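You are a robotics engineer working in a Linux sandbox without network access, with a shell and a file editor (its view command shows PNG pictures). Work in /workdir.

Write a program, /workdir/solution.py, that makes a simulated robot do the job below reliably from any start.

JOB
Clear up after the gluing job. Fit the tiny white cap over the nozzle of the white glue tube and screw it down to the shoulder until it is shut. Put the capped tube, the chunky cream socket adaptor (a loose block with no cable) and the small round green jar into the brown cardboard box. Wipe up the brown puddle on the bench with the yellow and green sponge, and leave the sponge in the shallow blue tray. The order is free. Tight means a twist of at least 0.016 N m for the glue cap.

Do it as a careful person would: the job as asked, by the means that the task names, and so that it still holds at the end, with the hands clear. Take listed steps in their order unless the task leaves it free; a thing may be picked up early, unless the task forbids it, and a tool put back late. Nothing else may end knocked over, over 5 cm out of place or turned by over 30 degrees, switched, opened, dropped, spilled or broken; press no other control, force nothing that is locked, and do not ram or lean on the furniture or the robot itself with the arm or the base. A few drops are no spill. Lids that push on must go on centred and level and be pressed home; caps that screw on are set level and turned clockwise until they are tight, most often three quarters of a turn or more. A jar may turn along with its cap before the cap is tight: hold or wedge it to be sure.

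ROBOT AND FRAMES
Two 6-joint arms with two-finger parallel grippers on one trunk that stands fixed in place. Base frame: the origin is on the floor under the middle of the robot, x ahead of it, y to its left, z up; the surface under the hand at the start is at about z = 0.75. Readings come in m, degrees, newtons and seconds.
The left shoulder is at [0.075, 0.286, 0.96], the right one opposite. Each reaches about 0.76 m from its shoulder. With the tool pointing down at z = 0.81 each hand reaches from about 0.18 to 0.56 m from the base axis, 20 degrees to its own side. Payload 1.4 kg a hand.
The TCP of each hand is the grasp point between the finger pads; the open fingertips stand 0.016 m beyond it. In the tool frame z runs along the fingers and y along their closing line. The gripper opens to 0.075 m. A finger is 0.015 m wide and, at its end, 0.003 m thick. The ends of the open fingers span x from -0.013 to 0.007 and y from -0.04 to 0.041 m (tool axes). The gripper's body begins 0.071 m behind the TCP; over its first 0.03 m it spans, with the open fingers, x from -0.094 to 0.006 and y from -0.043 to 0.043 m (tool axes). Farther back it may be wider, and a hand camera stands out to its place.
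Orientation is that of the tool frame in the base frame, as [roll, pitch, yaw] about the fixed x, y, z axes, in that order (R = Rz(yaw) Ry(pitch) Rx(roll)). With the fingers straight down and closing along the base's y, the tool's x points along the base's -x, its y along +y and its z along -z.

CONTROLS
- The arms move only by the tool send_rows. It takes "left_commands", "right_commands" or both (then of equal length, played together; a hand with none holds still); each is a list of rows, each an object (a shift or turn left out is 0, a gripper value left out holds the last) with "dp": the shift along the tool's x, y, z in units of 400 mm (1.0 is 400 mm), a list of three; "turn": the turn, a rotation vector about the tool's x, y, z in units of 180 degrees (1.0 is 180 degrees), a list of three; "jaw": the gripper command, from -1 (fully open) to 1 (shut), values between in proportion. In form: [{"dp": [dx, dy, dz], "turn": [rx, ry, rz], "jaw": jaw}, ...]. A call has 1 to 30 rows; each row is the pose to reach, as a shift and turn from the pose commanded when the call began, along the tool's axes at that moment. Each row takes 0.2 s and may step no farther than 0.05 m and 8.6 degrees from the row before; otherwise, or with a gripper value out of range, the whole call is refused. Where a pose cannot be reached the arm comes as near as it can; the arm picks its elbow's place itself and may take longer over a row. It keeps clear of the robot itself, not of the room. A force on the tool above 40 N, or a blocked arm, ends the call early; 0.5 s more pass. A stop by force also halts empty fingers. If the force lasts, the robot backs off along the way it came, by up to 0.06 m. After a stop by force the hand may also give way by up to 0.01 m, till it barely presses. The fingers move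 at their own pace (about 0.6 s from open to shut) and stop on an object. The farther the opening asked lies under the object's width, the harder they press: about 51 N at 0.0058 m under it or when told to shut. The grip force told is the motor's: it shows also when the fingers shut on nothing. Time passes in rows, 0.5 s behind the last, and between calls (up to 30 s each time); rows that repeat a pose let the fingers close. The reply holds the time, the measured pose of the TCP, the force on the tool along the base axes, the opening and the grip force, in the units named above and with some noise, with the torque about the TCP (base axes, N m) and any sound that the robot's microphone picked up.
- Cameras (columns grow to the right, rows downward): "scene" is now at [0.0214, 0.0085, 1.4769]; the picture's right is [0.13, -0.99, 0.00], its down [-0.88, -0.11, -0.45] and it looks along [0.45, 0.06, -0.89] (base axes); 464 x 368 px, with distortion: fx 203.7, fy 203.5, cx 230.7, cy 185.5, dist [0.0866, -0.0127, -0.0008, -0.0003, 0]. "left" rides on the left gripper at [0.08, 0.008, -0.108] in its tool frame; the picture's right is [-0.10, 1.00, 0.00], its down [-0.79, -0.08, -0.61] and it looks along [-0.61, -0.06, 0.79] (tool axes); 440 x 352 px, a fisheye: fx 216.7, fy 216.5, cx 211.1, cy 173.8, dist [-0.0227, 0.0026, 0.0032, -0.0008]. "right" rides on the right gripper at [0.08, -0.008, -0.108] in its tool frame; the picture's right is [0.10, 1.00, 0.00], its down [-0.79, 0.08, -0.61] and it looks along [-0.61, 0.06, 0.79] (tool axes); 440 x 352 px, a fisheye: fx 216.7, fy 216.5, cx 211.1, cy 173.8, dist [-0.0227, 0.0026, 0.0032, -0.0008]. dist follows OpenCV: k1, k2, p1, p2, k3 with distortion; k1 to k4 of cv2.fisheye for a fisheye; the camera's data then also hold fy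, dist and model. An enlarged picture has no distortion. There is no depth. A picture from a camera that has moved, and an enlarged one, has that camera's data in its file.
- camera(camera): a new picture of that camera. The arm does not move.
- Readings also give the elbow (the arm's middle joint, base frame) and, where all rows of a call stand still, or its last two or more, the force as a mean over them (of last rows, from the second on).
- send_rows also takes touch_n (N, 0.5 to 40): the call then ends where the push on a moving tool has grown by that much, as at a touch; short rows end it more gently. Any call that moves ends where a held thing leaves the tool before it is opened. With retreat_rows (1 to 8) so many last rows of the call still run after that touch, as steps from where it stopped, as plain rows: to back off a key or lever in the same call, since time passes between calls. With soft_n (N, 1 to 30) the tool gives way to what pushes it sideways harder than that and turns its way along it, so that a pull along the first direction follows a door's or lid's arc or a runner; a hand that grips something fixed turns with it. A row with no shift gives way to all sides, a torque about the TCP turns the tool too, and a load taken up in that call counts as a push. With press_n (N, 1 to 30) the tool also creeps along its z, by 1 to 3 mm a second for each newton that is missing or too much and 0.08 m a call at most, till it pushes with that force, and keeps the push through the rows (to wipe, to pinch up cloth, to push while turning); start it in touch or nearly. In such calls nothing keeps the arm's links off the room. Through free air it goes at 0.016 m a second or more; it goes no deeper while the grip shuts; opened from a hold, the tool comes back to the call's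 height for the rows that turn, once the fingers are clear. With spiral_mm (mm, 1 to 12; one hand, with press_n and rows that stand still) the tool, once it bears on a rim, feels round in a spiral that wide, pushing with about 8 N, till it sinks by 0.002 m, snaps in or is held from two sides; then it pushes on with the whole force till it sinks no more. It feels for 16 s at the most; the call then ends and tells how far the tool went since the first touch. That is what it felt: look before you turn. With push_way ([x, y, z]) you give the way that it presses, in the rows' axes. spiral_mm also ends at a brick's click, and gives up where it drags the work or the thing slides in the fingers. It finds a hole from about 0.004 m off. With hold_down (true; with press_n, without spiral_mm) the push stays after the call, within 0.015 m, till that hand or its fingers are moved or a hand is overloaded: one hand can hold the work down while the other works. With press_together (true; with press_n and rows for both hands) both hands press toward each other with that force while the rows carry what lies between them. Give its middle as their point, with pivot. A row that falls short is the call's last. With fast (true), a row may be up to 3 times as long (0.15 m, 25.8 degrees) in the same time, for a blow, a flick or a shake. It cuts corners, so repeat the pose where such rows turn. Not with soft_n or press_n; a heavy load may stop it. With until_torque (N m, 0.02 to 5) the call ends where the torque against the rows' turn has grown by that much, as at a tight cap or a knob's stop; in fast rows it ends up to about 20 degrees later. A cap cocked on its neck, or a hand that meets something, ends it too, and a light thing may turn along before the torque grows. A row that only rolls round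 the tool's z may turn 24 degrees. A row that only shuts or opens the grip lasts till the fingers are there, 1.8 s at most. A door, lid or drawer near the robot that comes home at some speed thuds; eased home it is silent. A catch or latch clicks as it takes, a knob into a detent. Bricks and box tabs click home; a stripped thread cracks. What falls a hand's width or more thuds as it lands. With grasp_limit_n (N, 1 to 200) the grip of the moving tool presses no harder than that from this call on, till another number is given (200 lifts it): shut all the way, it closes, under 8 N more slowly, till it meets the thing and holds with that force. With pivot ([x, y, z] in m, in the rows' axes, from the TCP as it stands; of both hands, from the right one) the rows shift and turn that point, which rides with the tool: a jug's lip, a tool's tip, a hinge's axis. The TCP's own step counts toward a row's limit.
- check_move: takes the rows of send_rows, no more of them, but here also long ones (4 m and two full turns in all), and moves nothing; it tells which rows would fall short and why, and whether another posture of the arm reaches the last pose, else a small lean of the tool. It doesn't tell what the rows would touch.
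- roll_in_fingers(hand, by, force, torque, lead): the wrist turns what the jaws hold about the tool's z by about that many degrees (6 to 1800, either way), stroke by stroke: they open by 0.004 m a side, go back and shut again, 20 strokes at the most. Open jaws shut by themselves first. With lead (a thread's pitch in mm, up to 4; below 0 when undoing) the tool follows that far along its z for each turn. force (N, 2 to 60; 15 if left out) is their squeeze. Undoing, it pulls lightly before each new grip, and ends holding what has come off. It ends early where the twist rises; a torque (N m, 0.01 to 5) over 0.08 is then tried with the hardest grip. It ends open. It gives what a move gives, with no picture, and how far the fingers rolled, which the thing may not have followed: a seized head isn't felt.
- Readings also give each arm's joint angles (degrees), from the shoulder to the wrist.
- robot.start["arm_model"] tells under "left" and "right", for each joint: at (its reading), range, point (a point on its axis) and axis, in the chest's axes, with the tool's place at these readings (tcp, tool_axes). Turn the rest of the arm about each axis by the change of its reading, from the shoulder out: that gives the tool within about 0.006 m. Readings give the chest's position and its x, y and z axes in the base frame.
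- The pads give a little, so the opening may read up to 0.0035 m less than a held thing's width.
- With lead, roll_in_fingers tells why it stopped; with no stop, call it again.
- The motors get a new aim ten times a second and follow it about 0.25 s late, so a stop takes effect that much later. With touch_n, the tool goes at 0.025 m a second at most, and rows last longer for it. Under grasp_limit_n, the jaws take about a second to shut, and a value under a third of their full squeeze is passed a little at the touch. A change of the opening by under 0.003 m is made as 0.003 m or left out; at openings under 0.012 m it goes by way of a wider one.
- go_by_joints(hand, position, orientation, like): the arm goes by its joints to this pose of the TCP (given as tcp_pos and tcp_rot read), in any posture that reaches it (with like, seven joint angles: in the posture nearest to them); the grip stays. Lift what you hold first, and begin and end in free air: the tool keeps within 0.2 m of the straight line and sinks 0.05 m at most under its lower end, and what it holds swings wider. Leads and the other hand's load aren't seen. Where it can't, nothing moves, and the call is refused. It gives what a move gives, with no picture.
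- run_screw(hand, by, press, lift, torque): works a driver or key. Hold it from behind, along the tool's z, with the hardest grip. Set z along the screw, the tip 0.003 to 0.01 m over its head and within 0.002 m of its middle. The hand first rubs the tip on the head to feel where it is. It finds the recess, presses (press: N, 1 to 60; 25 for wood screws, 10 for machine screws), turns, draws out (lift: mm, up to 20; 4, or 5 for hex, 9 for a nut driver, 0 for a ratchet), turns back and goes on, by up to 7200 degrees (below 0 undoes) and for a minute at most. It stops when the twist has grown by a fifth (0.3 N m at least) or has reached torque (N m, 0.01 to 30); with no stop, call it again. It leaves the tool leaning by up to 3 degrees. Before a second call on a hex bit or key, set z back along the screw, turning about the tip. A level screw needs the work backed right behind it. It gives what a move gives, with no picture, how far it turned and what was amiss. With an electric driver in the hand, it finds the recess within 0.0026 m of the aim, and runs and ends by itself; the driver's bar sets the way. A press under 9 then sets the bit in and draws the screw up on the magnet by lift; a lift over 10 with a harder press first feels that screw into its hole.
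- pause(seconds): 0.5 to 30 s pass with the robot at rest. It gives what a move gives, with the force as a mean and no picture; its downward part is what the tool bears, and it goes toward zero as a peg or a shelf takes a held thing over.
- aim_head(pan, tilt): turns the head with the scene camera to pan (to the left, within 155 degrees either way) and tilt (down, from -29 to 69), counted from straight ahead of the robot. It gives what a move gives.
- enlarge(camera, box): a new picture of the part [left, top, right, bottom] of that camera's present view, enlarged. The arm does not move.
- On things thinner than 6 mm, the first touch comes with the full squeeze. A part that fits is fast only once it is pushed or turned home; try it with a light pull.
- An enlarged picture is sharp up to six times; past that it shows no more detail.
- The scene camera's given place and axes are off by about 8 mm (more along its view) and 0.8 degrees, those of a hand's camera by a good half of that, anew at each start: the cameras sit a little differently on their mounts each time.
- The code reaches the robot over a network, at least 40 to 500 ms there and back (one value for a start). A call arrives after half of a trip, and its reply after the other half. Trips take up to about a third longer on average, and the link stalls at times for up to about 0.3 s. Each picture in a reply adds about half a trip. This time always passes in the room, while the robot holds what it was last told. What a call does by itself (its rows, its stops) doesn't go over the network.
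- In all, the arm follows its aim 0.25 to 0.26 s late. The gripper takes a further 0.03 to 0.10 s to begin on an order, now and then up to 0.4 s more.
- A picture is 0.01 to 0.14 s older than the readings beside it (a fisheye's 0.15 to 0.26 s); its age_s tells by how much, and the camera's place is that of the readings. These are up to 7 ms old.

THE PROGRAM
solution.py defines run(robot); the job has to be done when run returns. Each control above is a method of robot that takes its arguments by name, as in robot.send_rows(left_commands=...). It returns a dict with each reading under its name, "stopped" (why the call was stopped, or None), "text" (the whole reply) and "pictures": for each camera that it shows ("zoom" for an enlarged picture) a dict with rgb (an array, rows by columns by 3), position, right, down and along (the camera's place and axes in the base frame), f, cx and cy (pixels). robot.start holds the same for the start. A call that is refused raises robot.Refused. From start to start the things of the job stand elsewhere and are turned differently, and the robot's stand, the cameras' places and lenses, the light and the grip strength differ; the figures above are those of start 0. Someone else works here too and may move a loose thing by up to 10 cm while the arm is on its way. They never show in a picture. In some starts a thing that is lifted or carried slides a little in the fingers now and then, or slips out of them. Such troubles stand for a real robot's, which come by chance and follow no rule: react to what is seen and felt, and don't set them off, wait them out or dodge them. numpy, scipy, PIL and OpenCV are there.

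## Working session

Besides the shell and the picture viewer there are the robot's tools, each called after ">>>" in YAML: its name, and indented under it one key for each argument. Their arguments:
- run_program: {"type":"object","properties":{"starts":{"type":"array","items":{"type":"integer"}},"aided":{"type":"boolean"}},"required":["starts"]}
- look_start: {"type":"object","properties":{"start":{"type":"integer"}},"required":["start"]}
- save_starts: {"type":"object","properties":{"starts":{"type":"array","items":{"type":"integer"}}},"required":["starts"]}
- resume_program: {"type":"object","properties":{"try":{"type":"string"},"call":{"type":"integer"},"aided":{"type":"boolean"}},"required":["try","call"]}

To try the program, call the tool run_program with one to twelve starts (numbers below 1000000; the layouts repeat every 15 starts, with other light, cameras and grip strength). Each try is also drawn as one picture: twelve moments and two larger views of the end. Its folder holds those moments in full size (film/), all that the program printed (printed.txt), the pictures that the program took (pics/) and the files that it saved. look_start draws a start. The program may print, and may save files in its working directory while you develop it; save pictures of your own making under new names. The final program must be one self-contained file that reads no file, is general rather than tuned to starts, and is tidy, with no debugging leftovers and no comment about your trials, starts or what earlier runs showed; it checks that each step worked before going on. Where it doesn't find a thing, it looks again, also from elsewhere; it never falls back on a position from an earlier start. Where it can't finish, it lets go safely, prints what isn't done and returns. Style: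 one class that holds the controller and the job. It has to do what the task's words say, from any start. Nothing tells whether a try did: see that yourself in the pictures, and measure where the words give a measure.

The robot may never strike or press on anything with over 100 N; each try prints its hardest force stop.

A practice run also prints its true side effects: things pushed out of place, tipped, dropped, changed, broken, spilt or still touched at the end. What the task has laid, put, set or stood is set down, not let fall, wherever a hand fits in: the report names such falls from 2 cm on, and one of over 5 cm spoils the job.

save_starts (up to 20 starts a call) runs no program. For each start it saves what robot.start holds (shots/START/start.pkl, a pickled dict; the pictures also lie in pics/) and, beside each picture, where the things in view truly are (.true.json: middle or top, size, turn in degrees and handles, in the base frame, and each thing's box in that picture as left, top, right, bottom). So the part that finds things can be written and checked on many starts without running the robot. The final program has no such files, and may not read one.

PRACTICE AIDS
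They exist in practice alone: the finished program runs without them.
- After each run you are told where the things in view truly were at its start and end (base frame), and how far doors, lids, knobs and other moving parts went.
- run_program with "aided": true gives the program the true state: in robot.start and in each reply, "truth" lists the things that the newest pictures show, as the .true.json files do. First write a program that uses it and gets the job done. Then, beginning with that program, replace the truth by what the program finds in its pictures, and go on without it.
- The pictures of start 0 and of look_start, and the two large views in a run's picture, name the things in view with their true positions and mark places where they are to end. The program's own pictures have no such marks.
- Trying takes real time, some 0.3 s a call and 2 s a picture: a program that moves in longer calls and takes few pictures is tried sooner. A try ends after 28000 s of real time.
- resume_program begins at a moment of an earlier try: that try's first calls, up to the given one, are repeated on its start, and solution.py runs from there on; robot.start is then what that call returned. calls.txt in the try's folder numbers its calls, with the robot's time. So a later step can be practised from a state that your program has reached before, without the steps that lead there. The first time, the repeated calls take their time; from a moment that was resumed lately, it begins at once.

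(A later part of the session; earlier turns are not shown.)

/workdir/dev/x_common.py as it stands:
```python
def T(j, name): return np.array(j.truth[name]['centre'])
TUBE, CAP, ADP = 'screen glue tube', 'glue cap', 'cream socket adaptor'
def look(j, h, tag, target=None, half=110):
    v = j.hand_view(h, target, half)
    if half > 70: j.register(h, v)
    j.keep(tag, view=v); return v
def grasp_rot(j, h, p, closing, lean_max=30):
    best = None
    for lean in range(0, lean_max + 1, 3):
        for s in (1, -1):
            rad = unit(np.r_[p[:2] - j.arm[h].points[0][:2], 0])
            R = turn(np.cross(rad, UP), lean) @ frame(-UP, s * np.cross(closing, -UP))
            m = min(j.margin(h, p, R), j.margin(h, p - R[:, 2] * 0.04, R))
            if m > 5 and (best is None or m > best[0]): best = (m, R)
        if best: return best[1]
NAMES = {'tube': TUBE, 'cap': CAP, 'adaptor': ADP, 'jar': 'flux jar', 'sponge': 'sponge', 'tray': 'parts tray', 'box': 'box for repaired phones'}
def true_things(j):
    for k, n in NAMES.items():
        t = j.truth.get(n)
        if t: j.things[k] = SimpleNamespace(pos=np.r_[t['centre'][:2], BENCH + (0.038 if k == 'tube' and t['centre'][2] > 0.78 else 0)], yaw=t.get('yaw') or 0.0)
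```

```bash
cd /workdir/dev; cat p3_move.py p4_plan.py p5_hand.py
```

```text
    # ---- moves

    def spaced(self, start, rows, step):
        """The rows, with more of them between any that lie too far apart."""
        path, (origin, axes) = [], start
        for pos, rot, jaw in rows:
            spin = rotvec(rot @ axes.T)
            count = int(max(np.linalg.norm(pos - origin) / step, np.degrees(np.linalg.norm(spin)) / 8.4)) + 1
            path += [(origin + (pos - origin) * part, rotation(spin * part) @ axes, jaw) for part in np.arange(1, count + 1) / count]
            origin, axes = pos, rot
        return path

    def led(self, hand, angles, change, deadband):
        """The reading to aim at for this change of the joints, each led by the lag that its friction causes."""
        return self.forward(hand, angles + change + self.lag[hand] * np.clip(change / deadband, -1, 1) + JOINT_SAG)[:2]

    def glide(self, hand, *poses, step=0.03, opening=None, **options):
        """Goes through these working-frame poses in straight lines."""
        jaw = self.jaw[hand] if opening is None else 1 - 2 * opening / FULL_OPENING
        rows, last = [], self.angles(hand)
        for pos, rot, _ in self.spaced(self.reading(hand), [(*self.as_read(hand, *pose), jaw) for pose in poses], step):
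            angles, _ = self.inverse(hand, pos, rot, last)
            rows.append((*self.led(hand, last, angles - last, 0.002), jaw))
            last = angles
        return self.play(hand, self.spaced(self.command[hand], rows, 0.048), **options)

    def trim(self, hand, pos, point=(0, 0, 0), across=0.0006, along=0.0015):
        """Brings a point of the tool to a place with the shoulder and the wrist, which stick less than the elbow."""
        for _ in range(6):
            now, rot = self.pose(hand)
            error = (pos - now) @ rot - point
            if np.linalg.norm(error[:2]) < across and abs(error[2]) < along:
                break
            angles, change = self.angles(hand), np.zeros(6)
            at, _, points, axes = self.forward(hand, angles)
            effect = rot.T @ np.cross(axes, at + rot @ point - points).T
            used, rows = ([3, 4], [0, 1]) if abs(error[2]) < along else ([1, 3, 4], [0, 1, 2])
            change[used] = np.clip(np.linalg.solve(effect[np.ix_(rows, used)], error[rows]), -0.04, 0.04)
            self.play(hand, self.spaced(self.command[hand], [(*self.led(hand, angles, change, 0.001), self.jaw[hand])], 0.048))
            short = (angles + change - self.angles(hand)) * np.sign(change) * (np.abs(change) > 0.001)
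            self.lag[hand] = np.clip(self.lag[hand] + 0.4 * short, 0, 1.6 * JOINT_LAG)

    def grip(self, hand, opening, force=None):
        row = (*self.command[hand], 1 - 2 * min(opening / FULL_OPENING, 1))
        self.play(hand, [row] * 3, **({} if force is None else {'grasp_limit_n': force}))

    def travel(self, hand, pos, rot, opening=None):
        """Goes to a pose along a line in joint space, high enough that hand and load clear what stands on the way."""
        first, last, (shift, twist) = self.angles(hand), self.solve(hand, pos, rot)[0], self.offset[hand]
        parts = np.linspace(0, 1, int(np.abs(last - first).max() / 0.13) + 3)
        way, rots = self.forward(hand, first + (last - first) * parts[:, None])[:2]
        way, rots, body, load = way + shift, rots @ twist, hand_points(FULL_OPENING), self.load[hand]
        if load:
            body = np.r_[body, (footprint(load.name) - load.pos) @ load.rot]
        body = body @ np.swapaxes(rots, 1, 2)
        floor = (self.ground(way[:, None] + body, load and load.name) + 0.02 - body[..., 2]).max()
        way[:, 2] = np.maximum(way[0, 2] + (way[-1, 2] - way[0, 2]) * parts, floor)
        self.glide(hand, *[(way[0], rots[0])] * 2, *zip(way, rots), step=0.04)
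        self.expect(hand, last)
        self.glide(hand, (pos, rot), opening=opening)
        self.check_load(hand)

    def lift(self, hand):
        """Opens fingers that hold no load, and rises a little."""
        if not self.load[hand] and self.jaw[hand] > 0.9:
            self.grip(hand, self.width(hand) + 0.015)
        pos, rot = self.pose(hand)
        self.glide(hand, (np.r_[pos[:2], min(pos[2] + 0.04, 1.0)], rot), step=0.015)

    def park(self, hand):
        """Takes a hand out of the head's view, and lets its aim start afresh from there."""
        pos, rot = PARK[hand]
        if np.linalg.norm(self.pose(hand)[0] - pos) > 0.04:
            if self.head is None:
                self.glide(hand, (pos, rot), step=0.04)
            else:
                self.travel(hand, pos, rot)
            self.command[hand] = self.reading(hand)
            self.call('go_by_joints', hand=hand, position=self.state[hand + '_tcp_pos'],
                      orientation=self.state[hand + '_tcp_rot'], like=self.state[hand + '_joint angles'])

    # ---- planning

    def ground(self, points, ignore):
        """The height of what stands under each point or near it."""
        height = BENCH + 0.14 * (sample(self.to_tall, plan_pixels(points)) < 0.02)
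        for name, thing in self.things.items():
            beyond = np.abs((points - thing.pos) @ turn(UP, thing.yaw)) - np.array(SIZE[name]) / 2
            near = (beyond[..., :2].max(-1) < 0.025) & (name != ignore)
            height = np.maximum(height, near * (thing.pos[2] + SIZE[name][2]))
        return height

    def clearance(self, points, ignore=()):
        """How far each set of points stays from the things on the bench."""
        gaps = [block_distance(points, name, thing) for name, thing in self.things.items() if name not in ignore]
        tall = sample(self.to_tall, plan_pixels(points))
        return np.min(gaps + [np.hypot(tall, np.maximum(points[..., 2] - BENCH - 0.14, 0))], 0).min(-1)

    def strain(self, hand, pos, rot, opening, ignore=(), rise=0.07):
        """Cost of working at each of these poses: it grows near other things and near the limits of the joints."""
        cost = 0.0
        for lift in (0, rise):
            angles, reached = self.solve(hand, pos + UP * lift, rot)
            room = np.degrees(np.abs(self.arm[hand].limits - angles[..., None]).min(-1))
            cost = cost + np.where(reached, 0, 100) + (np.maximum([8, 8, 28, 8, 8, 15] - room, 0) ** 2).sum(-1) / 500
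        points = pos[..., None, :] + hand_points(opening) @ np.swapaxes(rot, -1, -2)
        gap = np.minimum(self.clearance(points, ignore), points[..., 16:, 2].min(-1) - BENCH)
        return cost + (np.maximum(0.02 - gap, 0) / 0.01) ** 3

    def holds(self, name, upright):
        """Tool poses that take a thing, in the thing's frame, and the cost of their lean."""
        yaws = np.arange(0, 360, 20) if name in ('jar', 'cap') else (0,) if upright and name == 'tube' else (0, 180)
        leans = ((0,), (0,)) if upright else (np.arange(-40, 41, 8), (-8, -4, 0, 4, 8))
        yaw, pitch, roll, rise = (grid.ravel() for grid in np.meshgrid(yaws, *leans, (0, 0.01) if name == 'sponge' else 0))
        rot = turn(UP, yaw) @ DOWN @ turn((1, 0, 0), roll) @ turn((0, 1, 0), pitch)
        lowest = (hand_points(SIZE[name][1])[[0, 1, 8, 9]] @ np.swapaxes(rot, 1, 2))[..., 2].min(-1)
        pos = (GRIPS[name].along, 0, 0) + UP * (GRIPS[name].height + rise - lowest)[:, None]
        return pos, rot, (pitch / 30) ** 2 + (roll / 7) ** 2 + 200 * rise

    def best_holds(self, hand, name, upright=False):
        """A few good holds on a thing where it lies, the best first."""
        thing, (pos, rot, cost) = self.things[name], self.holds(name, upright)
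        ignore = (name, 'adaptor') if thing.pos[2] > BENCH + 0.02 else (name,)
        cost = cost + self.strain(hand, *carried(thing.pos, thing.yaw, pos, rot), GRIPS[name].opening, ignore)
        return [SimpleNamespace(name=name, pos=pos[k], rot=rot[k], cost=cost[k]) for k in np.argsort(cost)[:8]]

    def best_place(self, hand, hold, places):
        """The best of the places (positions, turns, costs) for a thing that is held so, with the cost."""
        pos, yaw, cost = places
        opening = GRIPS[hold.name].most + 0.005
        ignore = (hold.name, 'tray') if hold.name == 'sponge' else (hold.name,)
        cost = cost + self.strain(hand, *carried(pos, yaw, hold.pos, hold.rot), opening, ignore)
        return SimpleNamespace(pos=pos[cost.argmin()], yaw=yaw[cost.argmin()], cost=cost.min())

    def best_hold(self, hand, name, places):
        """The hold that serves best both to take a thing and to set it at one of the places."""
        holds = self.best_holds(hand, name)
        for hold in holds:
            hold.cost += self.best_place(hand, hold, places).cost
        return min(holds, key=lambda hold: hold.cost)

    def roomy(self, name, pos, yaws, margin):
        """All pairs of these positions and turns at which a thing fits, with their outlines and a cost for tight ones."""
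        pos, yaw = np.repeat(pos, len(yaws), 0), np.tile(yaws, len(pos))
        points = pos[:, None] + footprint(name) @ np.swapaxes(turn(UP, yaw), 1, 2) + UP * 0.008
        gap = self.clearance(points, (name,))
        fits = gap > min(0.006, gap.max() - 0.002)
        return pos[fits], yaw[fits], points[fits], (np.maximum(margin - gap[fits], 0) / 0.008) ** 2

    def bench_places(self, name, near):
        """Free places on the bare bench, the nearer to a point the better."""
        grid = plan_points(np.argwhere(self.room[::25, ::25] > SIZE[name][1] / 2 + 0.008)[:, ::-1] * 25)
        grid = grid[np.argsort(np.linalg.norm(grid - near, axis=1))[:160]]
        pos, yaw, points, cost = self.roomy(name, grid, np.arange(0, 360, 30.0), 0.03)
        edge = sample(self.room, plan_pixels(points)).min(-1)
        cost = cost + (np.maximum(0.02 - edge, 0) / 0.008) ** 2 + 4 * np.linalg.norm(pos - near, axis=1)
        best = np.argsort(cost)[:900]
        return pos[best], yaw[best], cost[best]

    def box_places(self, name):
        """Free places on the floor of the box, the farther from its middle the better, which leaves room for more."""
        box = self.things['box']
        local = np.array([(x, y, 0.003) for x in np.linspace(-0.063, 0.063, 15) for y in np.linspace(-0.048, 0.048, 13)])
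        pos, yaw, points, cost = self.roomy(name, box.pos + local @ turn(UP, box.yaw).T, box.yaw + np.arange(0, 360, 90), 0.016)
        inside = (np.abs((points - box.pos) @ turn(UP, box.yaw))[..., :2] < np.array(SIZE['box'][:2]) / 2).all((1, 2))
        return pos, yaw, cost + 100 * ~inside - 12 * np.linalg.norm(pos - box.pos, axis=1)

    def tray_places(self):
        tray = self.things['tray']
        return np.array([tray.pos + UP * 0.002] * 2), tray.yaw + np.array([0, 180]), np.zeros(2)

    # ---- taking and setting down

    def check_load(self, hand):
        load = self.load[hand]
        if load and not GRIPS[load.name].least < self.width(hand) < GRIPS[load.name].most:
            raise RuntimeError('the %s is not held well' % load.name)

    def sight(self, hand, name):
        """Checks with the hand's camera that a thing is still where it was, and notes its exact place."""
        old = self.things[name]
        view = self.look(hand, old.pos + UP * SIZE[name][2] / 2)
        if name == 'cap':
            pos, _, match = fit_round(self.hand_view(hand, old.pos, 40), CAP_STANDING, old.pos, UP, (0.003, 0.003, 0), 0)
            new = SimpleNamespace(pos=pos, yaw=old.yaw, match=match)
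        else:
            new = fit_thing(view, name, old.pos, old.yaw)
            new.yaw = old.yaw if name == 'jar' else new.yaw
        moved = np.linalg.norm(new.pos - old.pos)
        if new.match < LEAST_MATCH[name] * (0.5 if moved < 0.003 and name != 'cap' else 1) or moved > 0.012:
            raise RuntimeError('the %s is not where it was' % name)
        self.things[name] = new
        return new

    def pick(self, hand, hold):
        """Takes a thing with this hold and lifts it a little."""
        name, opening, force = hold.name, GRIPS[hold.name].opening, GRIPS[hold.name].force
        if hold.cost > 30:
            raise RuntimeError('the %s hand has no way to take the %s' % (hand, name))
        if not self.sightings[hand]:
            self.calibrate(hand)
        thing = self.things[name]
        pos, rot = carried(thing.pos, thing.yaw, hold.pos, hold.rot)
        self.travel(hand, pos + UP * 0.07, rot, opening)
        thing = self.sight(hand, name)
        pos, rot = carried(thing.pos, thing.yaw, hold.pos, hold.rot)
        self.glide(hand, (pos + UP * (SIZE[name][2] + 0.006), rot), step=0.02)
        thing = self.sight(hand, name)
        pos, rot = carried(thing.pos, thing.yaw, hold.pos, hold.rot)
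        self.glide(hand, (pos + UP * (SIZE[name][2] + 0.003), rot), (pos + UP * 0.002, rot), step=0.012)
        if np.linalg.norm(self.pose(hand)[0] - pos) > 0.011:
            raise RuntimeError('something is in the way at the %s' % name)
        for rise in (0, 0.004):  # fingers that stay too wide have caught what lies under the thing
            self.trim(hand, pos + UP * rise, across=0.0006 if name == 'cap' else 0.0015)
            self.grip(hand, 0, force)
            if self.width(hand) < GRIPS[name].most:
                break
            self.grip(hand, opening)
        if not GRIPS[name].least < self.width(hand) < GRIPS[name].most:
            raise RuntimeError('the fingers have missed the %s' % name)
        pos, rot = self.pose(hand)
        level, closing = turn(UP, thing.yaw), hold.rot[:, 1]
        local = (pos - thing.pos) @ level
        self.load[hand] = SimpleNamespace(name=name, pos=local - closing * ((local - hold.pos) @ closing), rot=level.T @ rot,
                                          home=np.r_[thing.pos[:2], BENCH])
        self.packed.pop(name, None)
        self.glide(hand, (pos + UP * 0.025, rot), step=0.012)
        self.check_load(hand)

    def put(self, hand, place):
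        """Sets the hand's load down at a place, lets go and rises."""
        load = self.load[hand]
        pos, rot = carried(place.pos, place.yaw, load.pos, load.rot)
        self.glide(hand, (np.r_[pos[:2], self.pose(hand)[0][2]], rot), (pos + UP * 0.015, rot), step=0.02)
        self.glide(hand, (pos, rot), step=0.006)
        self.check_load(hand)
        if self.pose(hand)[0][2] - pos[2] > 0.012:
            raise RuntimeError('something is in the way under the %s' % load.name)
        self.grip(hand, GRIPS[load.name].most + 0.005)
        if load.name == 'sponge':  # the fingers have room to open wide only above the tray's rim
            self.glide(hand, (pos + UP * 0.011, rot), step=0.006)
            self.grip(hand, FULL_OPENING)
        self.things[load.name], self.load[hand] = SimpleNamespace(pos=place.pos, yaw=place.yaw), None
        self.glide(hand, (pos + UP * 0.075, rot), step=0.015)

    def put_on_bench(self, hand, places):
        load = self.load[hand]
        place = self.best_place(hand, load, places)
        pos, rot = carried(place.pos, place.yaw, load.pos, load.rot)
        self.travel(hand, pos + UP * 0.025, rot)
        self.look(hand, place.pos)
        self.put(hand, place)

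    def unhidden(self, hand, view):
        """The mask of the part of a hand's picture that neither the hand nor its load hides."""
        (pos, rot), load = self.pose(hand), self.load[hand]
        block = pos + (corners(load.name, ORIGIN) - load.pos) @ load.rot @ rot.T
        hidden = np.uint8(likeness(view, 'black') > 0.5)
        cv2.fillConvexPoly(hidden, cv2.convexHull(np.int32(project(view, (block[:, None] + block) / 2)).reshape(-1, 2)), 1)
        return 1 - np.float32(cv2.dilate(hidden, np.ones((9, 9)), borderType=cv2.BORDER_CONSTANT, borderValue=1))

    def sight_container(self, hand, name):
        """Finds the box or the tray past the hand's load, first where it was and then all round there."""
        old, view = self.things[name], self.look(hand)
        seen = self.unhidden(hand, view)
        new = fit_thing(view, name, old.pos, old.yaw, seen)
        if new.match < 0.62:
            steps = np.linspace(-0.08, 0.08, 5)
            fits = [fit_thing(view, name, old.pos + (x, y, 0), old.yaw, seen) for x in steps for y in steps]
            new = max([new] + fits, key=lambda fit: fit.match - np.linalg.norm(fit.pos - old.pos))
        if new.match < LEAST_MATCH[name]:
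            raise RuntimeError('the %s is not where it was' % name)
        self.things[name] = new
        self.place_packed()
        return new

    def put_into(self, hand, container, places):
        """Sets the hand's load down in the box or the tray, wherever that has got to."""
        load = self.load[hand]
        for _ in range(4):
            old, place = self.things[container], self.best_place(hand, load, places())
            if place.cost > 30:
                break
            pos, rot = carried(place.pos, place.yaw, load.pos, load.rot)
            over = (old.pos + pos) / 2 if container == 'box' else old.pos - 0.022 * rot[:, 0]
            self.travel(hand, np.r_[over[:2], pos[2] + SIZE[container][2] + 0.02], rot)
            new = self.sight_container(hand, container)
            if np.linalg.norm(new.pos - old.pos) < 0.015 and abs(new.yaw - old.yaw) < 8:
                place.pos = new.pos + turn(UP, new.yaw - old.yaw) @ (place.pos - old.pos)
                place.yaw += new.yaw - old.yaw
                return self.put(hand, place)
        raise RuntimeError('the %s cannot be set into the %s' % (load.name, container))

    def holds_for(self, hand, name, places, upright=False):
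        """The hand's hold on a thing, or None if the thing first had to be brought within its reach."""
        hold = self.best_holds(hand, name, True)[0] if upright else self.best_hold(hand, name, places)
        if hold.cost < 2.5:
            return hold
        pos, yaw, cost = self.bench_places(name, np.r_[self.things[name].pos[:2], BENCH])
        taking = [self.strain(hand, *carried(pos, yaw, *local), GRIPS[name].opening, (name,))
                  for local in list(zip(*self.holds(name, True)[:2]))[:2]]
        cost = cost + 2 * np.min(taking, 0)
        best = np.argsort(cost)[:250]
        places = pos[best], yaw[best], cost[best]
        helper, first = min(((helper, self.best_hold(helper, name, places)) for helper in HANDS), key=lambda pair: pair[1].cost)
        if hold.cost < min(first.cost, 10):
            return hold
        self.pick(helper, first)
        self.put_on_bench(helper, places)
        return None

    def pack(self, name):
        """Puts a thing into the box."""
        if not self.load['left']:
            pos, yaw, cost = self.box_places(name)
            hold = self.holds_for('left', name, (pos, yaw, cost - cost.min()))
            if hold is None:
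                return
            self.pick('left', hold)
        self.put_into('left', 'box', lambda: self.box_places(name))
        self.note_packing(name)
```

```bash
cd /workdir/dev; cat p6_wipe.py p7_cap.py p8_run.py dev.py e13.py sm.py mk.sh rs.sh lg.sh
```

```text
    # ---- wiping

    def strokes(self, hold):
        """The sponge's turn and the corners of a loop along which it covers the puddle, with the cost."""
        yaws = np.arange(0, 360, 15.0)
        level = turn(UP, yaws)
        local = self.puddle @ level
        low, high = local.min(1), local.max(1)
        reach = np.maximum((high - low) / 2 - (0.032, 0.0, 0.0), (0.005, 0.03, 0.0))
        loop = ((low + high)[:, None] / 2 + reach[:, None] * [(-1, -1, 0), (-1, 1, 0), (1, 1, 0), (1, -1, 0)]) @ np.swapaxes(level, 1, 2)
        points = loop[:, :, None] + (footprint('sponge') @ np.swapaxes(level, 1, 2))[:, None] + UP * 0.008
        cost = self.strain('right', *carried(loop, np.repeat(yaws[:, None], 4, 1), hold.pos, hold.rot), 0.05, ('sponge',), 0.03)
        cost = (cost + (np.maximum(0.03 - self.clearance(points, ('sponge',)), 0) / 0.012) ** 3).max(1)
        return yaws[cost.argmin()], loop[cost.argmin()], cost.min()

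    def wipe(self):
        holds = self.best_holds('right', 'sponge')
        for hold in holds:
            hold.cost += self.strokes(hold)[2] + self.best_place('right', hold, self.tray_places()).cost
        self.pick('right', min(holds, key=lambda hold: hold.cost))
        load = self.load['right']
        yaw, loop, cost = self.strokes(load)
        if cost > 20:
            raise RuntimeError('there is no room to wipe')
        way, rot = carried(loop, yaw, load.pos, load.rot)
        self.travel('right', way[0] + UP * 0.02, rot)
        self.look('right', loop.mean(0))
        self.glide('right', (way[0] - UP * 0.004, rot), step=0.008)
        self.glide('right', *[(pos - UP * 0.005, rot) for pos in [*way[1:], way[0]] * 4], step=0.016)
        self.glide('right', (way[0] + UP * 0.025, rot), step=0.012)
        self.check_load('right')
        self.put_sponge_away()

    def put_sponge_away(self):
        if not self.load['right']:
            self.pick('right', self.best_hold('right', 'sponge', self.tray_places()))
        self.put_into('right', 'tray', self.tray_places)

    # ---- capping

    def in_tool(self, hand, base, axis):
        pos, rot = self.pose(hand)
        return (base - pos) @ rot, axis @ rot

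    def from_tool(self, hand, base, axis):
        pos, rot = self.pose(hand)
        return pos + rot @ base, rot @ axis

    def fit_held(self, view, shape, base, axis, across, depth, tilt, gaps, least):
        """Fits a round body whose place is known so well across the line of sight and along it."""
        spread = (frame(base - view.pos, view.rot[:, 0]) * (*np.broadcast_to(across, 2), depth)).T
        base, axis, match = fit_round(view, shape, base, axis, spread, tilt, gaps)
        if match < least:
            raise RuntimeError('the tube or its cap is not seen where it should be')
        return base, axis

    def present_tube(self):
        """Holds the tube nozzle up where the right hand can work on it. Returns the picture that shows how it is held."""
        load = self.load['left']
        spots = STATION + np.array([(x, y, 0) for x in np.linspace(-0.04, 0.06, 6) for y in np.linspace(-0.06, 0.04, 6)])
        rots = np.array([turn(np.cross(UP, out), 12) @ frame(out, -UP) for out in (spots - self.arm['left'].points[0]) * (1, 1, 0)])
        tail = spots[:, None] + (footprint('tube') - load.pos) @ load.rot @ np.swapaxes(rots, 1, 2)
        cost = self.strain('left', spots, rots, 0.04, ('tube',), 0) + (np.maximum(0.03 - self.clearance(tail, ('tube',)), 0) / 0.01) ** 3
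        room = sample(self.room, plan_pixels(spots)[None])[0]
        if 'cap' in self.things:
            cost += (np.maximum(0.11 - np.linalg.norm((spots - self.things['cap'].pos)[:, :2], axis=1), 0) / 0.02) ** 2
        best = (cost + 10 * np.linalg.norm(spots - STATION, axis=1) - 40 * np.minimum(room, 0.06)).argmin()
        self.travel('left', spots[best], rots[best])
        self.nozzle = (TUBE_RIM - load.pos) @ load.rot, TUBE_AXIS @ load.rot
        base, axis = self.from_tool('left', *self.nozzle)
        view = self.hand_view('left', base + axis * 0.01, 45)
        base, axis = self.fit_held(view, NOZZLE_BELOW, base, axis, (0.001, 0.004), 0.0005, (2, 0.5), (0.0006, 0.0003), 0.3)
        self.nozzle, self.link = self.in_tool('left', base, axis), None
        out = unit(rots[best][:, 2] * (1, 1, 0))
        self.things['upright'] = SimpleNamespace(pos=np.r_[base[:2], base[2] + 0.03 - SIZE['upright'][2]] - out * 0.06,
                                                 yaw=np.degrees(np.arctan2(out[1], out[0])))
        return view

    def sight_tube(self, bare):
        """Finds the tube's rim with both hands' cameras, and with it how their ideas of the working frame differ.

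        Returns the two pictures, and the rim and the axis for the right hand. Bare tells that the nozzle is in view.
        """
        base, axis = self.from_tool('left', *self.nozzle)
        below = self.hand_view('left', base + axis * 0.018, 37)
        base, axis = self.fit_held(below, NOZZLE_BELOW if bare else TUBE_BELOW, base, axis, (0.0005, 0.0015), 0.0001,
                                   (1 if bare else 0.3, 0), (0.0005, 0.0003), 0.35)
        self.nozzle = self.in_tool('left', base, axis)
        if self.link is None:
            above = self.hand_view('right', base + axis * 0.02, 55)
            self.link = self.fit_held(above, SHOULDER, base, axis, 0.009, 0.009, 0, (0.002, 0.0007), 0.5)[0] - base, np.zeros(3)
        else:
            above = self.hand_view('right', base + self.link[0] + axis * 0.018, 37)
        rim, upward = self.fit_held(above, NOZZLE_ABOVE if bare else SHOULDER, base + self.link[0], unit(axis + self.link[1]),
                                    0.002, 0.0001, 4 if bare else 0, (0.0008, 0.0003), 0.4)
        if np.linalg.norm(upward - axis) > 0.09:  # the tube has tipped in the fingers, which shows best from above
            self.nozzle, axis = self.in_tool('left', base, upward), upward
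        self.link = rim - base, upward - axis
        return above, below, rim, upward

    def sight_nozzle(self, stage):
        """Where the neck's top and axis are for the right hand, and the cap's axis."""
        above, below, rim, axis = self.sight_tube(stage < 3)
        mouth, cap_axis = self.from_tool('right', *self.cap)
        if stage < 3:
            mouth, cap_axis = self.fit_held(above, CAP_HELD, mouth, cap_axis, 0.0008, 0.0002, (0.4, 1.5), (0.0005, 0.0003), 0.3)
            self.cap = self.in_tool('right', mouth, cap_axis)
        if 0 < stage < 4:  # the left camera tells the right one's error in depth
            guess = mouth - self.link[0]
            seen = self.fit_held(below, CAP_MOUTH, guess, unit(cap_axis - self.link[1]), 0.002, 0.0001, 1, (0.001, 0.0003), 0.4)[0]
            depth, sight = unit(rim - above.pos), unit(seen - below.pos)
            across = np.cross(depth, sight)
            error = depth * (np.cross(guess - seen, sight) @ across) / (across @ across)
            rim, self.link = rim + error, (self.link[0] + error, self.link[1])
        return rim + axis * NECK_TOP, axis, cap_axis

    def seat_cap(self):
        """Brings the cap over the nozzle and lowers it onto the neck in steps, looking before each."""
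        load = self.load['right']
        self.cap = (-UP * CAP_SUNK - load.pos) @ load.rot, UP @ load.rot
        self.hover(self.cap[0][2] + 0.042)
        for stage, height in enumerate((0.021, 0.017, 0.009, 0.003, 0.001, -0.002)):
            neck, axis, cap_axis = self.sight_nozzle(stage)
            rot, lean = self.pose('right')[1], np.cross(cap_axis, axis)
            rot = rotation(lean) @ rot if np.linalg.norm(lean) > 0.02 else rot
            self.glide('right', (neck + axis * height - rot @ self.cap[0], rot), step=0.01)
            self.trim('right', neck + axis * height, self.cap[0], 0.0004, 0.0015 if height > 0 else 0.004)
            for hand in HANDS:
                self.check_load(hand)
        self.load['right'] = None
        del self.things['cap']

    def hover(self, height, opening=None):
        """Brings the right hand over the held tube's rim, along its axis."""
        base, axis = self.from_tool('left', *self.nozzle)
        self.travel('right', base + axis * height, frame(-axis, heading(-120)), opening)
        self.look('right', base - UP * 0.08)

    def roll(self, degrees, sink=0.0, **options):
        """Turns the right tool clockwise about the cap's axis."""
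        (pos, rot), parts = self.pose('right'), np.linspace(0, 1, int(abs(degrees) / 7.5) + 2)[1:]
        rots = rot @ turn(UP, degrees * parts)
        way = pos + (rot - rots) @ self.cap[0] + np.outer(parts, rot[:, 2]) * sink
        return self.glide('right', *zip(way, rots), **options)

    def cap_height(self, view):
        """How far the cap's mouth stands over the rim in a picture of the left camera, or None if the nozzle is bare."""
        base, axis = self.from_tool('left', *self.nozzle)
        spread = frame(axis, view.rot[:, 0]).T * [[0.0007], [0.00001], [0.002]]
        mouth, _, match = fit_round(view, CAP_SIDE, base + axis * CAP_LOOSE, axis, spread, 0.5, (0.0006, 0.0002))
        return (mouth - base) @ axis if match > 0.42 else None

    def face_cap(self):
        """Brings the open fingers of the right hand to either side of the cap's cone. Returns the cap's height."""
        for _ in range(4):
            _, below, rim, _ = self.sight_tube(False)
            height, (pos, rot) = self.cap_height(below), self.pose('right')
            if height is None:
                raise RuntimeError('the cap is not on the nozzle')
            point = self.cap[0] + UP * min(height, CAP_LOOSE)
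            far = np.linalg.norm(pos + rot @ point - rim) > 0.003
            if far:
                self.glide('right', (rim - rot @ point, rot), step=0.01)
            self.trim('right', rim, point, along=0.001)
            if not far:
                break
        return height

    def screw_cap(self, height):
        """Turns the cap, stroke by stroke, until it is down and the twist has stopped it three times there."""
        start, stops = self.pose('right')[1] @ turn(UP, -25), 0
        to_go = (height - CAP_SHUT) / PITCH * 360
        for stroke in range(16):
            self.grip('right', 0, 20 if to_go > -120 else 40)
            before = self.pose('right')[1]
            stopped = self.roll(75 if stroke else 50, 0.0005, until_torque=TIGHT_TWIST * (1 if to_go < 120 else 2))
            to_go -= np.degrees(rotvec(before.T @ self.pose('right')[1])[2])
            stops = stops + 1 if stopped and to_go < 60 else max(stops - 1, 0)
            self.check_load('left')
            self.grip('right', 0.02)
            self.roll(np.degrees(rotvec(self.pose('right')[1].T @ start)[2]))
            height = self.face_cap()
            if stops >= 3 and height < CAP_SHUT + 0.0011:
                return
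        raise RuntimeError('the cap does not get tight')

    def close_tube(self):
        tube = self.holds_for('left', 'tube', None, upright=True)
        if not tube or 'cap' in self.things and not self.holds_for('right', 'cap', None, upright=True):
            return
        self.pick('left', tube)
        height = self.cap_height(self.present_tube())
        if height is None:
            self.need('cap')
            self.pick('right', self.best_holds('right', 'cap', True)[0])
            self.seat_cap()
        else:
            self.cap = UP * (TIP + 0.0105), -UP
            self.hover(0.075, 0.02)
            self.face_cap()
        self.screw_cap(height or CAP_LOOSE)
        self.tight = True
        self.lift('right')
        self.park('right')
        del self.things['upright']
        self.pack('tube')

    # ---- the job

    def chores(self):
        """What is still to do, in order: its wording, the things that it needs and the step that does it."""
        chores = [(len(self.puddle), 'wipe up the puddle', ('sponge', 'tray'), self.wipe),
                  (not self.inside('sponge', 'tray'), 'leave the sponge in the tray', ('sponge', 'tray'), self.put_sponge_away),
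                  (not self.tight, 'cap the tube', ('tube',), self.close_tube)]
        chores += [(name not in self.packed, 'put the %s into the box' % name, (name, 'box'), lambda name=name: self.pack(name))
                   for name in CARGO]
        return [chore[1:] for chore in chores if chore[0]]

    def need(self, name):
        if name not in self.things:
            raise RuntimeError('the %s is not found' % name)

    def let_go(self):
        """Sets down what the hands still hold, and takes them clear."""
        for hand in reversed(HANDS):
            load = self.load[hand]
            try:
                if load and self.width(hand) > GRIPS[load.name].least / 2:
                    self.lift(hand)
                    self.put_on_bench(hand, self.bench_places(load.name, load.home))
            except (RuntimeError, self.robot.Refused) as trouble:
                print('Setback:', trouble)
            self.load[hand] = None
            self.lift(hand)
            self.park(hand)
            self.things.pop('upright', None)

    def run(self):
        setbacks = {}
        for _ in range(40):
            wording = None
            try:
                self.survey()
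                todo = [chore for chore in self.chores() if setbacks.get(chore[0], 0) < 4]
                if not todo:
                    break
                wording, needs, step = todo[0]
                for name in needs:
                    self.need(name)
                step()
            except (RuntimeError, self.robot.Refused) as trouble:
                print('Setback:', trouble)
                setbacks[wording] = setbacks.get(wording, 0) + 1
                self.let_go()
        for wording, _, _ in self.chores():
            print('Not done:', wording)

import pickle, time
np.set_printoptions(suppress=True, precision=4, linewidth=200)
def mm(v): return np.round(np.asarray(v) * 1000, 1)
TNAMES = {'tube': 'screen glue tube', 'cap': 'glue cap', 'adaptor': 'cream socket adaptor', 'jar': 'flux jar', 'sponge': 'sponge', 'tray': 'parts tray', 'box': 'box for repaired phones'}
LOG = open('log.txt', 'w', buffering=1)
def log(*a): print(*a, file=LOG)
MAX_SETBACKS = 4
class Dev(Job):
    count = 0
    def __init__(self, robot):
        self.truth = {}
        self.note(robot.start)
        super().__init__(robot)
    def note(self, reply):
        for t in reply.get('truth') or []:
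            if 'centre' in t: self.truth[t['name']] = t
    def call(self, control, **a):
        r = super().call(control, **a)
        self.count += 1
        self.note(r)
        if control not in ('enlarge', 'camera', 'aim_head'):
            for h in [h for h in HANDS if h + '_commands' in a or a.get('hand') == h]:
                p, R = self.reading(h)
                log('#%d %.0fs %s %s' % (self.count, r['clock'], control[:4], h[0]), len(a.get(h + '_commands', ())), 'at', mm(self.pose(h)[0]), 'F', r[h + '_ft_force'], 'w', r[h + '_width'], r[h + '_gripper_force'], r['stopped'] or '', {k: v for k, v in a.items() if 'commands' not in k and control == 'send_rows'} or '')
            extra = [l for l in r['text'].split('\n') if not l.startswith(('left_', 'right_', 'left joints', 'right joints', 'chest', 'head', 'clock'))]
            if extra: log('    TEXT', extra)
        return r
    def register(self, hand, view):
        before = self.offset[hand]
        ok = super().register(hand, view)
        log('  reg', hand, ok and self.matched, mm(self.offset[hand][0]), 'change', mm(self.offset[hand][0] - before[0]), np.degrees(rotvec(before[1].T @ self.offset[hand][1])).round(1))
        self.keep(hand[0], view=SimpleNamespace(**{k: v for k, v in vars(view).items() if k != 'likeness'}), hand=hand)
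        return ok
    def fit_fingers(self, hand, view):
        r = super().fit_fingers(hand, view); log('  fingers', hand, mm(r[0]), round(r[1], 2)); return r
    def survey(self):
        self.checkpoint(); t0 = time.time(); super().survey()
        log('SURVEY #%d %.0fs' % (self.count, time.time() - t0), ' '.join('%s %d,%d%s %.0f q%.2f' % (n[:3], *mm(t.pos[:2]), '^' * bool(t.pos[2] > 0.77), t.yaw, getattr(t, 'match', 0)) for n, t in self.things.items()), 'wet', len(self.puddle), 'packed', list(self.packed))
        self.keep('survey', plan=self.plan.rgb, head=self.head)
    def sight(self, hand, name):
        old = self.things[name]; t = super().sight(hand, name)
        log('  sight', name, mm(t.pos - old.pos), '%.1f q%.2f' % (t.yaw - old.yaw, t.match)); return t
    def sight_container(self, hand, name):
        old = self.things[name]; t = super().sight_container(hand, name)
        log('  sight', name, mm(t.pos - old.pos), '%.1f q%.2f' % (t.yaw - old.yaw, t.match)); return t
    def pick(self, hand, hold):
        log('PICK', hand, hold.name, 'cost %.1f' % hold.cost, 'z', hold.rot[:, 2].round(2), 'x', hold.rot[:, 0].round(2)); super().pick(hand, hold); self.tr(hold.name)
    def put(self, hand, place):
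        name = self.load[hand].name
        log('PUT', hand, name, mm(place.pos), '%.0f cost %.1f' % (place.yaw, place.cost)); super().put(hand, place)
    def fit_held(self, view, shape, base, axis, across, depth, tilt, gaps, least):
        spread = (frame(base - view.pos, view.rot[:, 0]) * (*np.broadcast_to(across, 2), depth)).T
        b, a, q = fit_round(view, shape, base, axis, spread, tilt, gaps)
        names = {k: v for k, v in globals().items() if k.startswith(('SHOULDER', 'NOZZLE', 'CAP_', 'TUBE_B'))}
        tag = next((k for k, v in names.items() if v is shape), 'BODY')
        LOG.write(' |%s q%.2f %.1f %.0fd' % (tag[:8], q, 1000 * np.linalg.norm(b - base), np.degrees(np.linalg.norm(a - axis))) + '\n' * (not self.link_ok()))
        im = vars(view).setdefault('drawn', view.rgb.copy()); num = vars(view).setdefault('num', '%03d%s' % (self.count, tag[:3]))
        p, o, sg = round_body(view, b[None], a[None], shape)
        for u, g in zip(project(view, p[0]), sg): cv2.circle(im, tuple(np.int32(np.round(u))), 1, {1: (255, 0, 0), -1: (0, 0, 255), 0: (0, 200, 0)}[g], -1)
        cv2.imwrite('m%s.png' % num, im[..., ::-1])
        pickle.dump(dict(view=SimpleNamespace(**{k: v for k, v in vars(view).items() if k != 'drawn'}), args=(shape, base, axis, across, depth, tilt, gaps), out=(b, a, q)), open('f%03d_%s.pkl' % (self.count, tag), 'wb'))
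        if q < least: raise RuntimeError('the tube or its cap is not seen where it should be')
        return b, a
    def sight_nozzle(self, stage):
        neck, axis, cap_axis = super().sight_nozzle(stage); gap = self.from_tool('right', *self.cap)[0] - neck
        log('  STAGE', stage, 'h %.1f' % (gap @ axis * 1000), 'lat', mm(gap - axis * (gap @ axis)), 'tilt', np.degrees(np.cross(cap_axis, axis)).round(1), 'cap', mm(self.cap[0]), 'nozzle', mm(self.nozzle[0]), self.nozzle[1].round(2), 'link', mm(self.link[0]), self.short('cap', 'tube'), 'lag', np.degrees(self.lag['right']).round(2))
        return neck, axis, cap_axis
    def roll(self, degrees, sink=0.0, **o):
        before = self.pose('right')[1]
        r = super().roll(degrees, sink, **o)
        if o: log('  STROKE', r, '%.0f' % np.degrees(rotvec(before.T @ self.pose('right')[1])[2]), 'w', mm(self.width('right')), self.state['right_gripper_force'], o['until_torque'], 'link', mm(self.link[0]), 'nozzle', mm(self.nozzle[0]), self.short('cap', 'tube'))
        return r
    def screw_cap(self, height):
        self.checkpoint(); super().screw_cap(height)
    def cap_height(self, view):
        r = super().cap_height(view); log(' |H %s' % (r and mm(r))); return r
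    def let_go(self):
        import traceback; log('SETBACK #%d' % self.count, [l.split()[-1] for l in traceback.format_exc().split('\n') if l.startswith('  File')][1:], traceback.format_exc().strip().split('\n')[-1][14:90]); self.setbacks = getattr(self, 'setbacks', 0) + 1
        if self.setbacks > MAX_SETBACKS: raise SystemExit(0)
        super().let_go()
    def keep(self, tag, **data):
        pickle.dump(dict(data, truth=dict(self.truth), pose={h: self.pose(h) for h in HANDS}, things=dict(self.things), load=dict(self.load), mount=dict(self.mount), state={k: v for k, v in self.state.items() if k not in ('pictures', 'text')}), open('k%03d_%s.pkl' % (self.count, tag), 'wb'))
    def short(self, *names):
        return ' '.join('%s %d,%d,%d y%.0f t%s' % (n, *mm(t['centre']), t.get('yaw') or 0, t.get('tilt')) for n in names for t in [self.truth.get(TNAMES[n])] if t)
    def link_ok(self): return False
    def tr(self, *names):
        for n in names:
            t = self.truth.get(TNAMES[n])
            if t: log('  truth', n, t['centre'], 'yaw', t.get('yaw'), 'tilt', t.get('tilt'), t.get('foot_top_z'))
    def checkpoint(self, **extra):
        if self.head is None: return
        vars(self.plan).pop('likeness', None)
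        d = {k: v for k, v in self.__dict__.items() if k not in ('robot', 'sift')}
        pickle.dump((d, extra), open('cp%03d.pkl' % self.count, 'wb')); log('checkpoint', self.count)
    @classmethod
    def resume(cls, robot, path):
        self = cls.__new__(cls); d, extra = pickle.load(open(path, 'rb'))
        self.__dict__.update(d); self.robot = robot; self.sift = cv2.SIFT_create(contrastThreshold=0.01)
        return self, SimpleNamespace(**extra)
def run(robot):
    Dev(robot).run()
import sys, glob, re
for pat in sys.argv[1:]:
  for d in sorted(glob.glob('/workdir/runs/%s*' % pat), key=lambda f: (f.split('_start')[0], int(f.split('start')[1]))):
    try: L = open(d + '/log.txt').read()
    except FileNotFoundError: continue
    out = []
    for line in L.split('\n'):
        if line.startswith('PICK'): w = line.split(); out.append('%s:%s%s' % (w[1][0].upper(), w[2][:3], '(%s)' % w[4] if float(w[4]) > 2 else ''))
        elif line.startswith('SEEK'): out.append(line[:40])
        elif line.startswith('SETBACK'): out.append('\n    !!' + re.sub(r"[',]", '', line[8:200]) + '\n   ')
        elif line.startswith('  sight') and float(line.split('q')[-1]) < 0.4: out.append('q' + line.split('q')[-1])
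        elif line.startswith('  sight') and max(abs(float(v)) for v in re.search(r'\[(.*)\]', line).group(1).split()) > 20: out.append('moved' + re.sub(' +', ' ', re.search(r'\[.*\]', line).group(0)))
        elif line.startswith('  STAGE') and line.split()[1] in '2345':
            lat = [float(v) for v in re.search(r'lat \[(.*?)\]', line).group(1).split()]; out.append('s%.1f' % sum(v * v for v in lat) ** .5)
        elif line.startswith('  STROKE'): w = line.split(); out.append('%s%s' % (w[2], '*' if w[1] == 'True' else ''))
        elif line.startswith(' |H ') and out and 'None' not in line:
            out[-1] = out[-1].split('/')[0] + '/' + line.split()[1]
        elif 'stopped in row' in line and 'TEXT' in line and 'torque grew' not in line and 'left the tool' not in line: out.append(line[:150])
    q = {}
    for tag, v in re.findall(r'\|(\w+) q(-?[\d.]+)', L): q[tag] = min(q.get(tag, 9), float(v))
    last = [l for l in L.split('\n') if l.startswith('SURVEY')]
    calls = re.findall(r'^#(\d+) (\d+)s', L, re.M)
    print(d.split('/')[-1], calls[-1] if calls else '', ' '.join(out), '| low', {k: v for k, v in q.items() if v < 0.56}, '|', re.sub(r"[',]", '', last[-1][last[-1].index('wet'):]) if last else '')
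#!/bin/bash
cd /workdir/dev; cat p[0-8]_*.py dev.py "$@" > ../solution.py; python3 -m py_compile ../solution.py
#!/bin/bash
# rs.sh RUN CALL : build a solution that resumes at that checkpoint
d=$(ls -d /workdir/runs/$1* | head -1)
printf "def run(robot):\n    job = Dev.resume(robot, '%s/cp%03d.pkl')[0]\n    ${3:-pass}\n    job.run()\n" $d $2 > /workdir/dev/e_rs.py
/workdir/dev/mk.sh e_rs.py
#!/bin/bash
# lg.sh RUN [all]
d=$(ls -d /workdir/runs/$1* | head -1)
if [ "$2" = all ]; then cut -c1-${W:-220} $d/log.txt; else grep -v -e '^#' -e '^  reg .* [0-9]* \[' -e '~~~' -e 'Traceback' -e '^    self' -e '^    raise' -e 'TEXT.*torque grew' -e '^$' -e '^  File' $d/log.txt | sed -z 's/\n |/ |/g; s/\n  sight/ ;sight/g; s/\nSURVEY/ SURVEY/g; s/  */ /g' | cut -c1-${W:-330}; fi
```

```bash
cd /workdir/dev; cat lib.py data.py sub.py mos.py; ./lg.sh 033_start5 | tail -30; ls ../runs/033_start5 | tr '\n' ' ' | cut -c1-1500; ls ../runs/033_start5/pics | grep png | tr '\n' ' '
```

```text
import glob, pickle, sys, os
src = ''.join(open(f).read() for f in sorted(glob.glob('/workdir/dev/p[0-8]_*.py')))
exec(compile(src, 'lib_src', 'exec'), globals())
np.set_printoptions(suppress=True, precision=4, linewidth=200)
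from mos import mosaic
def mm(v): return np.round(np.asarray(v) * 1000, 1)
def ld(f): return pickle.load(open(glob.glob(f)[0] if '*' in f else f, 'rb'))
def offline(start=0):
    return Job(SimpleNamespace(start=ld('/workdir/shots/%d/start.pkl' % start)))
def show(ims, cols=3, scale=1.0): mosaic([np.ascontiguousarray(i[..., ::-1]) if i.ndim == 3 else cv2.cvtColor(i, cv2.COLOR_GRAY2BGR) for i in ims], '/tmp/a.png', cols, scale)
def draw(view, shape, base, axis, k=2, im=None):
    im = cv2.resize(view.rgb, None, fx=k, fy=k, interpolation=cv2.INTER_CUBIC) if im is None else im
    p, o, s = round_body(view, np.array([base]), np.array([axis]), shape)
    for u, sg in zip(project(view, p[0]), s): cv2.circle(im, tuple(np.int32(np.round((u + 0.5) * k - 0.5))), 1, {1: (255, 0, 0), -1: (0, 0, 255), 0: (0, 200, 0)}[sg], -1)
    return im
from lib import *
exec(open('x_common.py').read().split('def look')[0])
NAMES = {'tube': TUBE, 'cap': CAP, 'adaptor': ADP, 'jar': 'flux jar', 'sponge': 'sponge', 'tray': 'parts tray', 'box': 'box for repaired phones'}
RUNS = sorted(glob.glob('/workdir/runs/01[78]_start*'), key=lambda f: int(f.split('start')[1]) % 15)
def true(d, name):
    t = d['truth'].get(NAMES[name])
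    if not t: return None
    yaw = t.get('yaw')
    if name == 'sponge':
        c = np.array(t['corners']); e = np.roll(c, -1, 0) - c; e = e[np.linalg.norm(e[:, :2], axis=1).argmax()]; yaw = np.degrees(np.arctan2(e[1], e[0]))
    return np.array(t['centre']), yaw
def plan_of(s): return overhead(s['plan'], s['head'].pos)
def drawthing(view, name, t, im=None, k=1):
    im = cv2.resize(view.rgb, None, fx=k, fy=k, interpolation=cv2.INTER_CUBIC) if im is None else im
    for part in PARTS[name]:
        p, o = outline(part); R = turn(UP, t.yaw); p, o = t.pos + p @ R.T, o @ R.T
        p[:, 2] -= (part[6] - part[5]) / 1000 * (((view.pos - p) * o).sum(-1) > 0)
        for u in project(view, p): cv2.circle(im, tuple(np.int32(np.round((u + .5) * k - .5))), 1, (255, 0, 0), -1)
    return im
def sub(f,a,b):
    s=open(f).read(); assert s.count(a)==1,(f,a,s.count(a)); open(f,'w').write(s.replace(a,b))
def between(f,a,b,new):
    s=open(f).read(); assert s.count(a)==1,(f,a,s.count(a)); i=s.index(a); j=s.index(b,i+1) if b else len(s); open(f,'w').write(s[:i]+new+s[j:])
import sys, cv2, numpy as np
def mosaic(files, out, cols=3, scale=1.0, label=True):
    ims=[cv2.imread(f) if isinstance(f,str) else f for f in files]
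    ims=[cv2.resize(i,None,fx=scale,fy=scale,interpolation=cv2.INTER_CUBIC if scale>1 else cv2.INTER_AREA) for i in ims]
    H=max(i.shape[0] for i in ims); W=max(i.shape[1] for i in ims)
    rows=(len(ims)+cols-1)//cols
    M=np.zeros((rows*H,cols*W,3),np.uint8)
    for k,i in enumerate(ims):
        y,x=k//cols*H,k%cols*W
        M[y:y+i.shape[0],x:x+i.shape[1]]=i
        if label and isinstance(files[k],str): cv2.putText(M,files[k][-24:-4],(x+3,y+12),0,0.4,(0,0,255),1)
    cv2.imwrite(out,M)
if __name__=='__main__':
    mosaic(sys.argv[3:], '/tmp/a.png', int(sys.argv[1]), float(sys.argv[2]))
PICK right sponge cost 0.3 z [ 0.28 0. -0.96] x [-0.96 0. -0.28]
 fingers right [5. 0.7 2.3] 0.92 ;sight sponge [-0.5 -0.7 0. ] -0.5 q0.89 ;sight sponge [-0.2 -0.3 0. ] -0.1 q0.77
 truth sponge [0.353, -0.268, 0.789] yaw None tilt None None ;sight tray [ 1.4 -0.3 0. ] 0.0 q0.78
PUT right sponge [ 465.8 -418. 752. ] 334 cost 0.0
checkpoint 38 SURVEY #44 14s jar 511,50 3 q0.88 spo 464,-418 153 q0.87 box 386,352 174 q0.85 tub 489,-82^ 270 q0.83 tra 464,-417 154 q0.60 ada 489,-82 270 q0.00 cap 489,-187 0 q0.89 wet 0 packed []
PICK right tube cost 0.6 z [-0.14 0. -0.99] x [-0.99 0. 0.14] ;sight tube [ 0.4 -0.4 0. ] -0.6 q0.80 ;sight tube [0.1 0.2 0. ] 0.2 q0.84
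 truth tube [0.496, -0.06, 0.816] yaw 85.0 tilt 82 [0.796, 0.837]
PUT right tube [380. -80. 750.] 60 cost 0.5
checkpoint 60 SURVEY #66 14s jar 511,50 -16 q0.88 spo 464,-418 153 q0.89 box 386,351 173 q0.86 tub 380,-78 63 q0.65 ada 491,-84 270 q0.51 cap 489,-187 0 q0.88 wet 0 packed []
SETBACK #66 ['need'] the tray is not found
checkpoint 68 SURVEY #71 7s jar 511,50 -6 q0.87 spo 464,-418 153 q0.89 box 386,352 174 q0.85 tub 380,-78 63 q0.65 ada 491,-84 270 q0.51 cap 489,-187 0 q0.88 wet 0 packed []
SETBACK #71 ['need'] the tray is not found
checkpoint 73 SURVEY #76 8s jar 511,50 -6 q0.87 spo 464,-418 153 q0.88 box 386,352 174 q0.86 tub 380,-78 63 q0.65 ada 491,-84 270 q0.52 tra 464,-415 154 q0.68 cap 489,-187 0 q0.87 wet 0 packed []
PICK left tube cost 0.1 z [ 0. 0. -1.] x [-1. 0. 0.]
 fingers left [ 3.3 -1.2 2.5] 0.89 ;sight tube [ 0.4 -0. 0. ] -2.7 q0.78 ;sight tube [-0.5 0.2 0. ] 0.6 q0.72
 truth tube [0.384, -0.063, 0.778] yaw -113.0 tilt 82 [0.758, 0.799] |NOZZLE_B q0.72 1.9 4d |H None
PICK right cap cost 0.0 z [ 0. 0. -1.] x [ 0.17 -0.98 0. ] ;sight cap [ 0.1 -0.1 0. ] 0.0 q0.73
SETBACK #101 ['close_tube', 'pick', 'pick', 'sight', 'sight'] the cap is not where it was
PUT left tube [380. 20. 750.] 30 cost 0.4
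checkpoint 117 SURVEY #120 7s jar 511,50 4 q0.87 spo 464,-418 153 q0.87 box 386,352 174 q0.86 tub 380,21 28 q0.43 ada 491,-84 270 q0.51 tra 464,-417 154 q0.60 cap 489,-187 0 q0.88 wet 0 packed []
PICK left tube cost 0.0 z [ 0. 0. -1.] x [-1. 0. 0.] ;sight tube [ 0.5 -0.9 0. ] 0.3 q0.71 ;sight tube [-0.2 0.4 0. ] 0.4 q0.73
 truth tube [0.382, 0.036, 0.78] yaw -144.0 tilt 82 [0.76, 0.8] |NOZZLE_B q0.71 1.9 3d |H None
PICK right cap cost 0.0 z [ 0. 0. -1.] x [ 0.17 -0.98 0. ] ;sight cap [ 0.3 -0.1 0. ] 0.0 q0.74
SETBACK #139 ['close_tube', 'pick', 'pick', 'sight', 'sight'] the cap is not where it was
PUT left tube [400. 100. 750.] 30 cost 0.3
checkpoint 155 SURVEY #158 8s jar 511,50 4 q0.88 spo 464,-418 153 q0.86 box 386,351 174 q0.86 tub 401,99 31 q0.46 ada 491,-84 270 q0.51 tra 464,-417 154 q0.60 cap 489,-187 0 q0.88 wet 0 packed []
PICK left tube cost 0.0 z [ 0. 0. -1.] x [-1. 0. 0.] ;sight tube [ 0.7 -0.9 0. ] -0.2 q0.70 ;sight tube [-0.7 1.1 0. ] 0.9 q0.68
 truth tube [0.404, 0.116, 0.784] yaw -149.0 tilt 82 [0.764, 0.804] |NOZZLE_B q0.69 0.8 2d |H None
PICK right cap cost 0.0 z [ 0. 0. -1.] x [ 0.17 -0.98 0. ] ;sight cap [0.1 0. 0. ] 0.0 q0.76
SETBACK #177 ['close_tube', 'pick', 'pick', 'sight', 'sight'] the cap is not where it was
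calls.txt cp038.pkl cp060.pkl cp068.pkl cp073.pkl cp117.pkl cp155.pkl f094_NOZZLE_BELOW.pkl f132_NOZZLE_BELOW.pkl f170_NOZZLE_BELOW.pkl film film.png k009_survey.pkl k014_r.pkl k017_r.pkl k019_r.pkl k025_r.pkl k032_r.pkl k044_survey.pkl k047_r.pkl k049_r.pkl k056_r.pkl k066_survey.pkl k071_survey.pkl k076_survey.pkl k081_l.pkl k084_l.pkl k086_l.pkl k097_r.pkl k100_r.pkl k109_l.pkl k120_survey.pkl k123_l.pkl k125_l.pkl k135_r.pkl k138_r.pkl k147_l.pkl k158_survey.pkl k161_l.pkl k163_l.pkl k173_r.pkl k176_r.pkl log.txt m094NOZ.png m132NOZ.png m170NOZ.png pics printed.txt solution.py 
000_left.png 000_right.png 000_scene.png 007_scene.png 008_zoom.png 009_zoom.png 010_zoom.png 015_zoom.png 016_zoom.png 020_zoom.png 022_zoom.png 030_zoom.png 039_right.png 052_zoom.png 053_zoom.png 054_zoom.png 058_zoom.png 060_zoom.png 070_zoom.png 080_zoom.png 081_zoom.png 082_zoom.png 086_zoom.png 087_zoom.png 088_zoom.png 092_zoom.png 093_zoom.png 094_zoom.png 099_zoom.png 100_zoom.png 104_zoom.png 106_zoom.png 116_zoom.png 119_zoom.png 120_zoom.png 123_zoom.png 124_zoom.png 133_zoom.png 144_zoom.png 145_zoom.png 146_zoom.png 150_zoom.png 152_zoom.png 160_zoom.png 163_zoom.png 164_zoom.png 166_zoom.png 167_zoom.png 177_zoom.png 186_zoom.png 187_zoom.png 189_zoom.png 192_zoom.png 194_zoom.png 202_zoom.png 206_zoom.png 207_zoom.png 209_zoom.png 210_zoom.png 
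```

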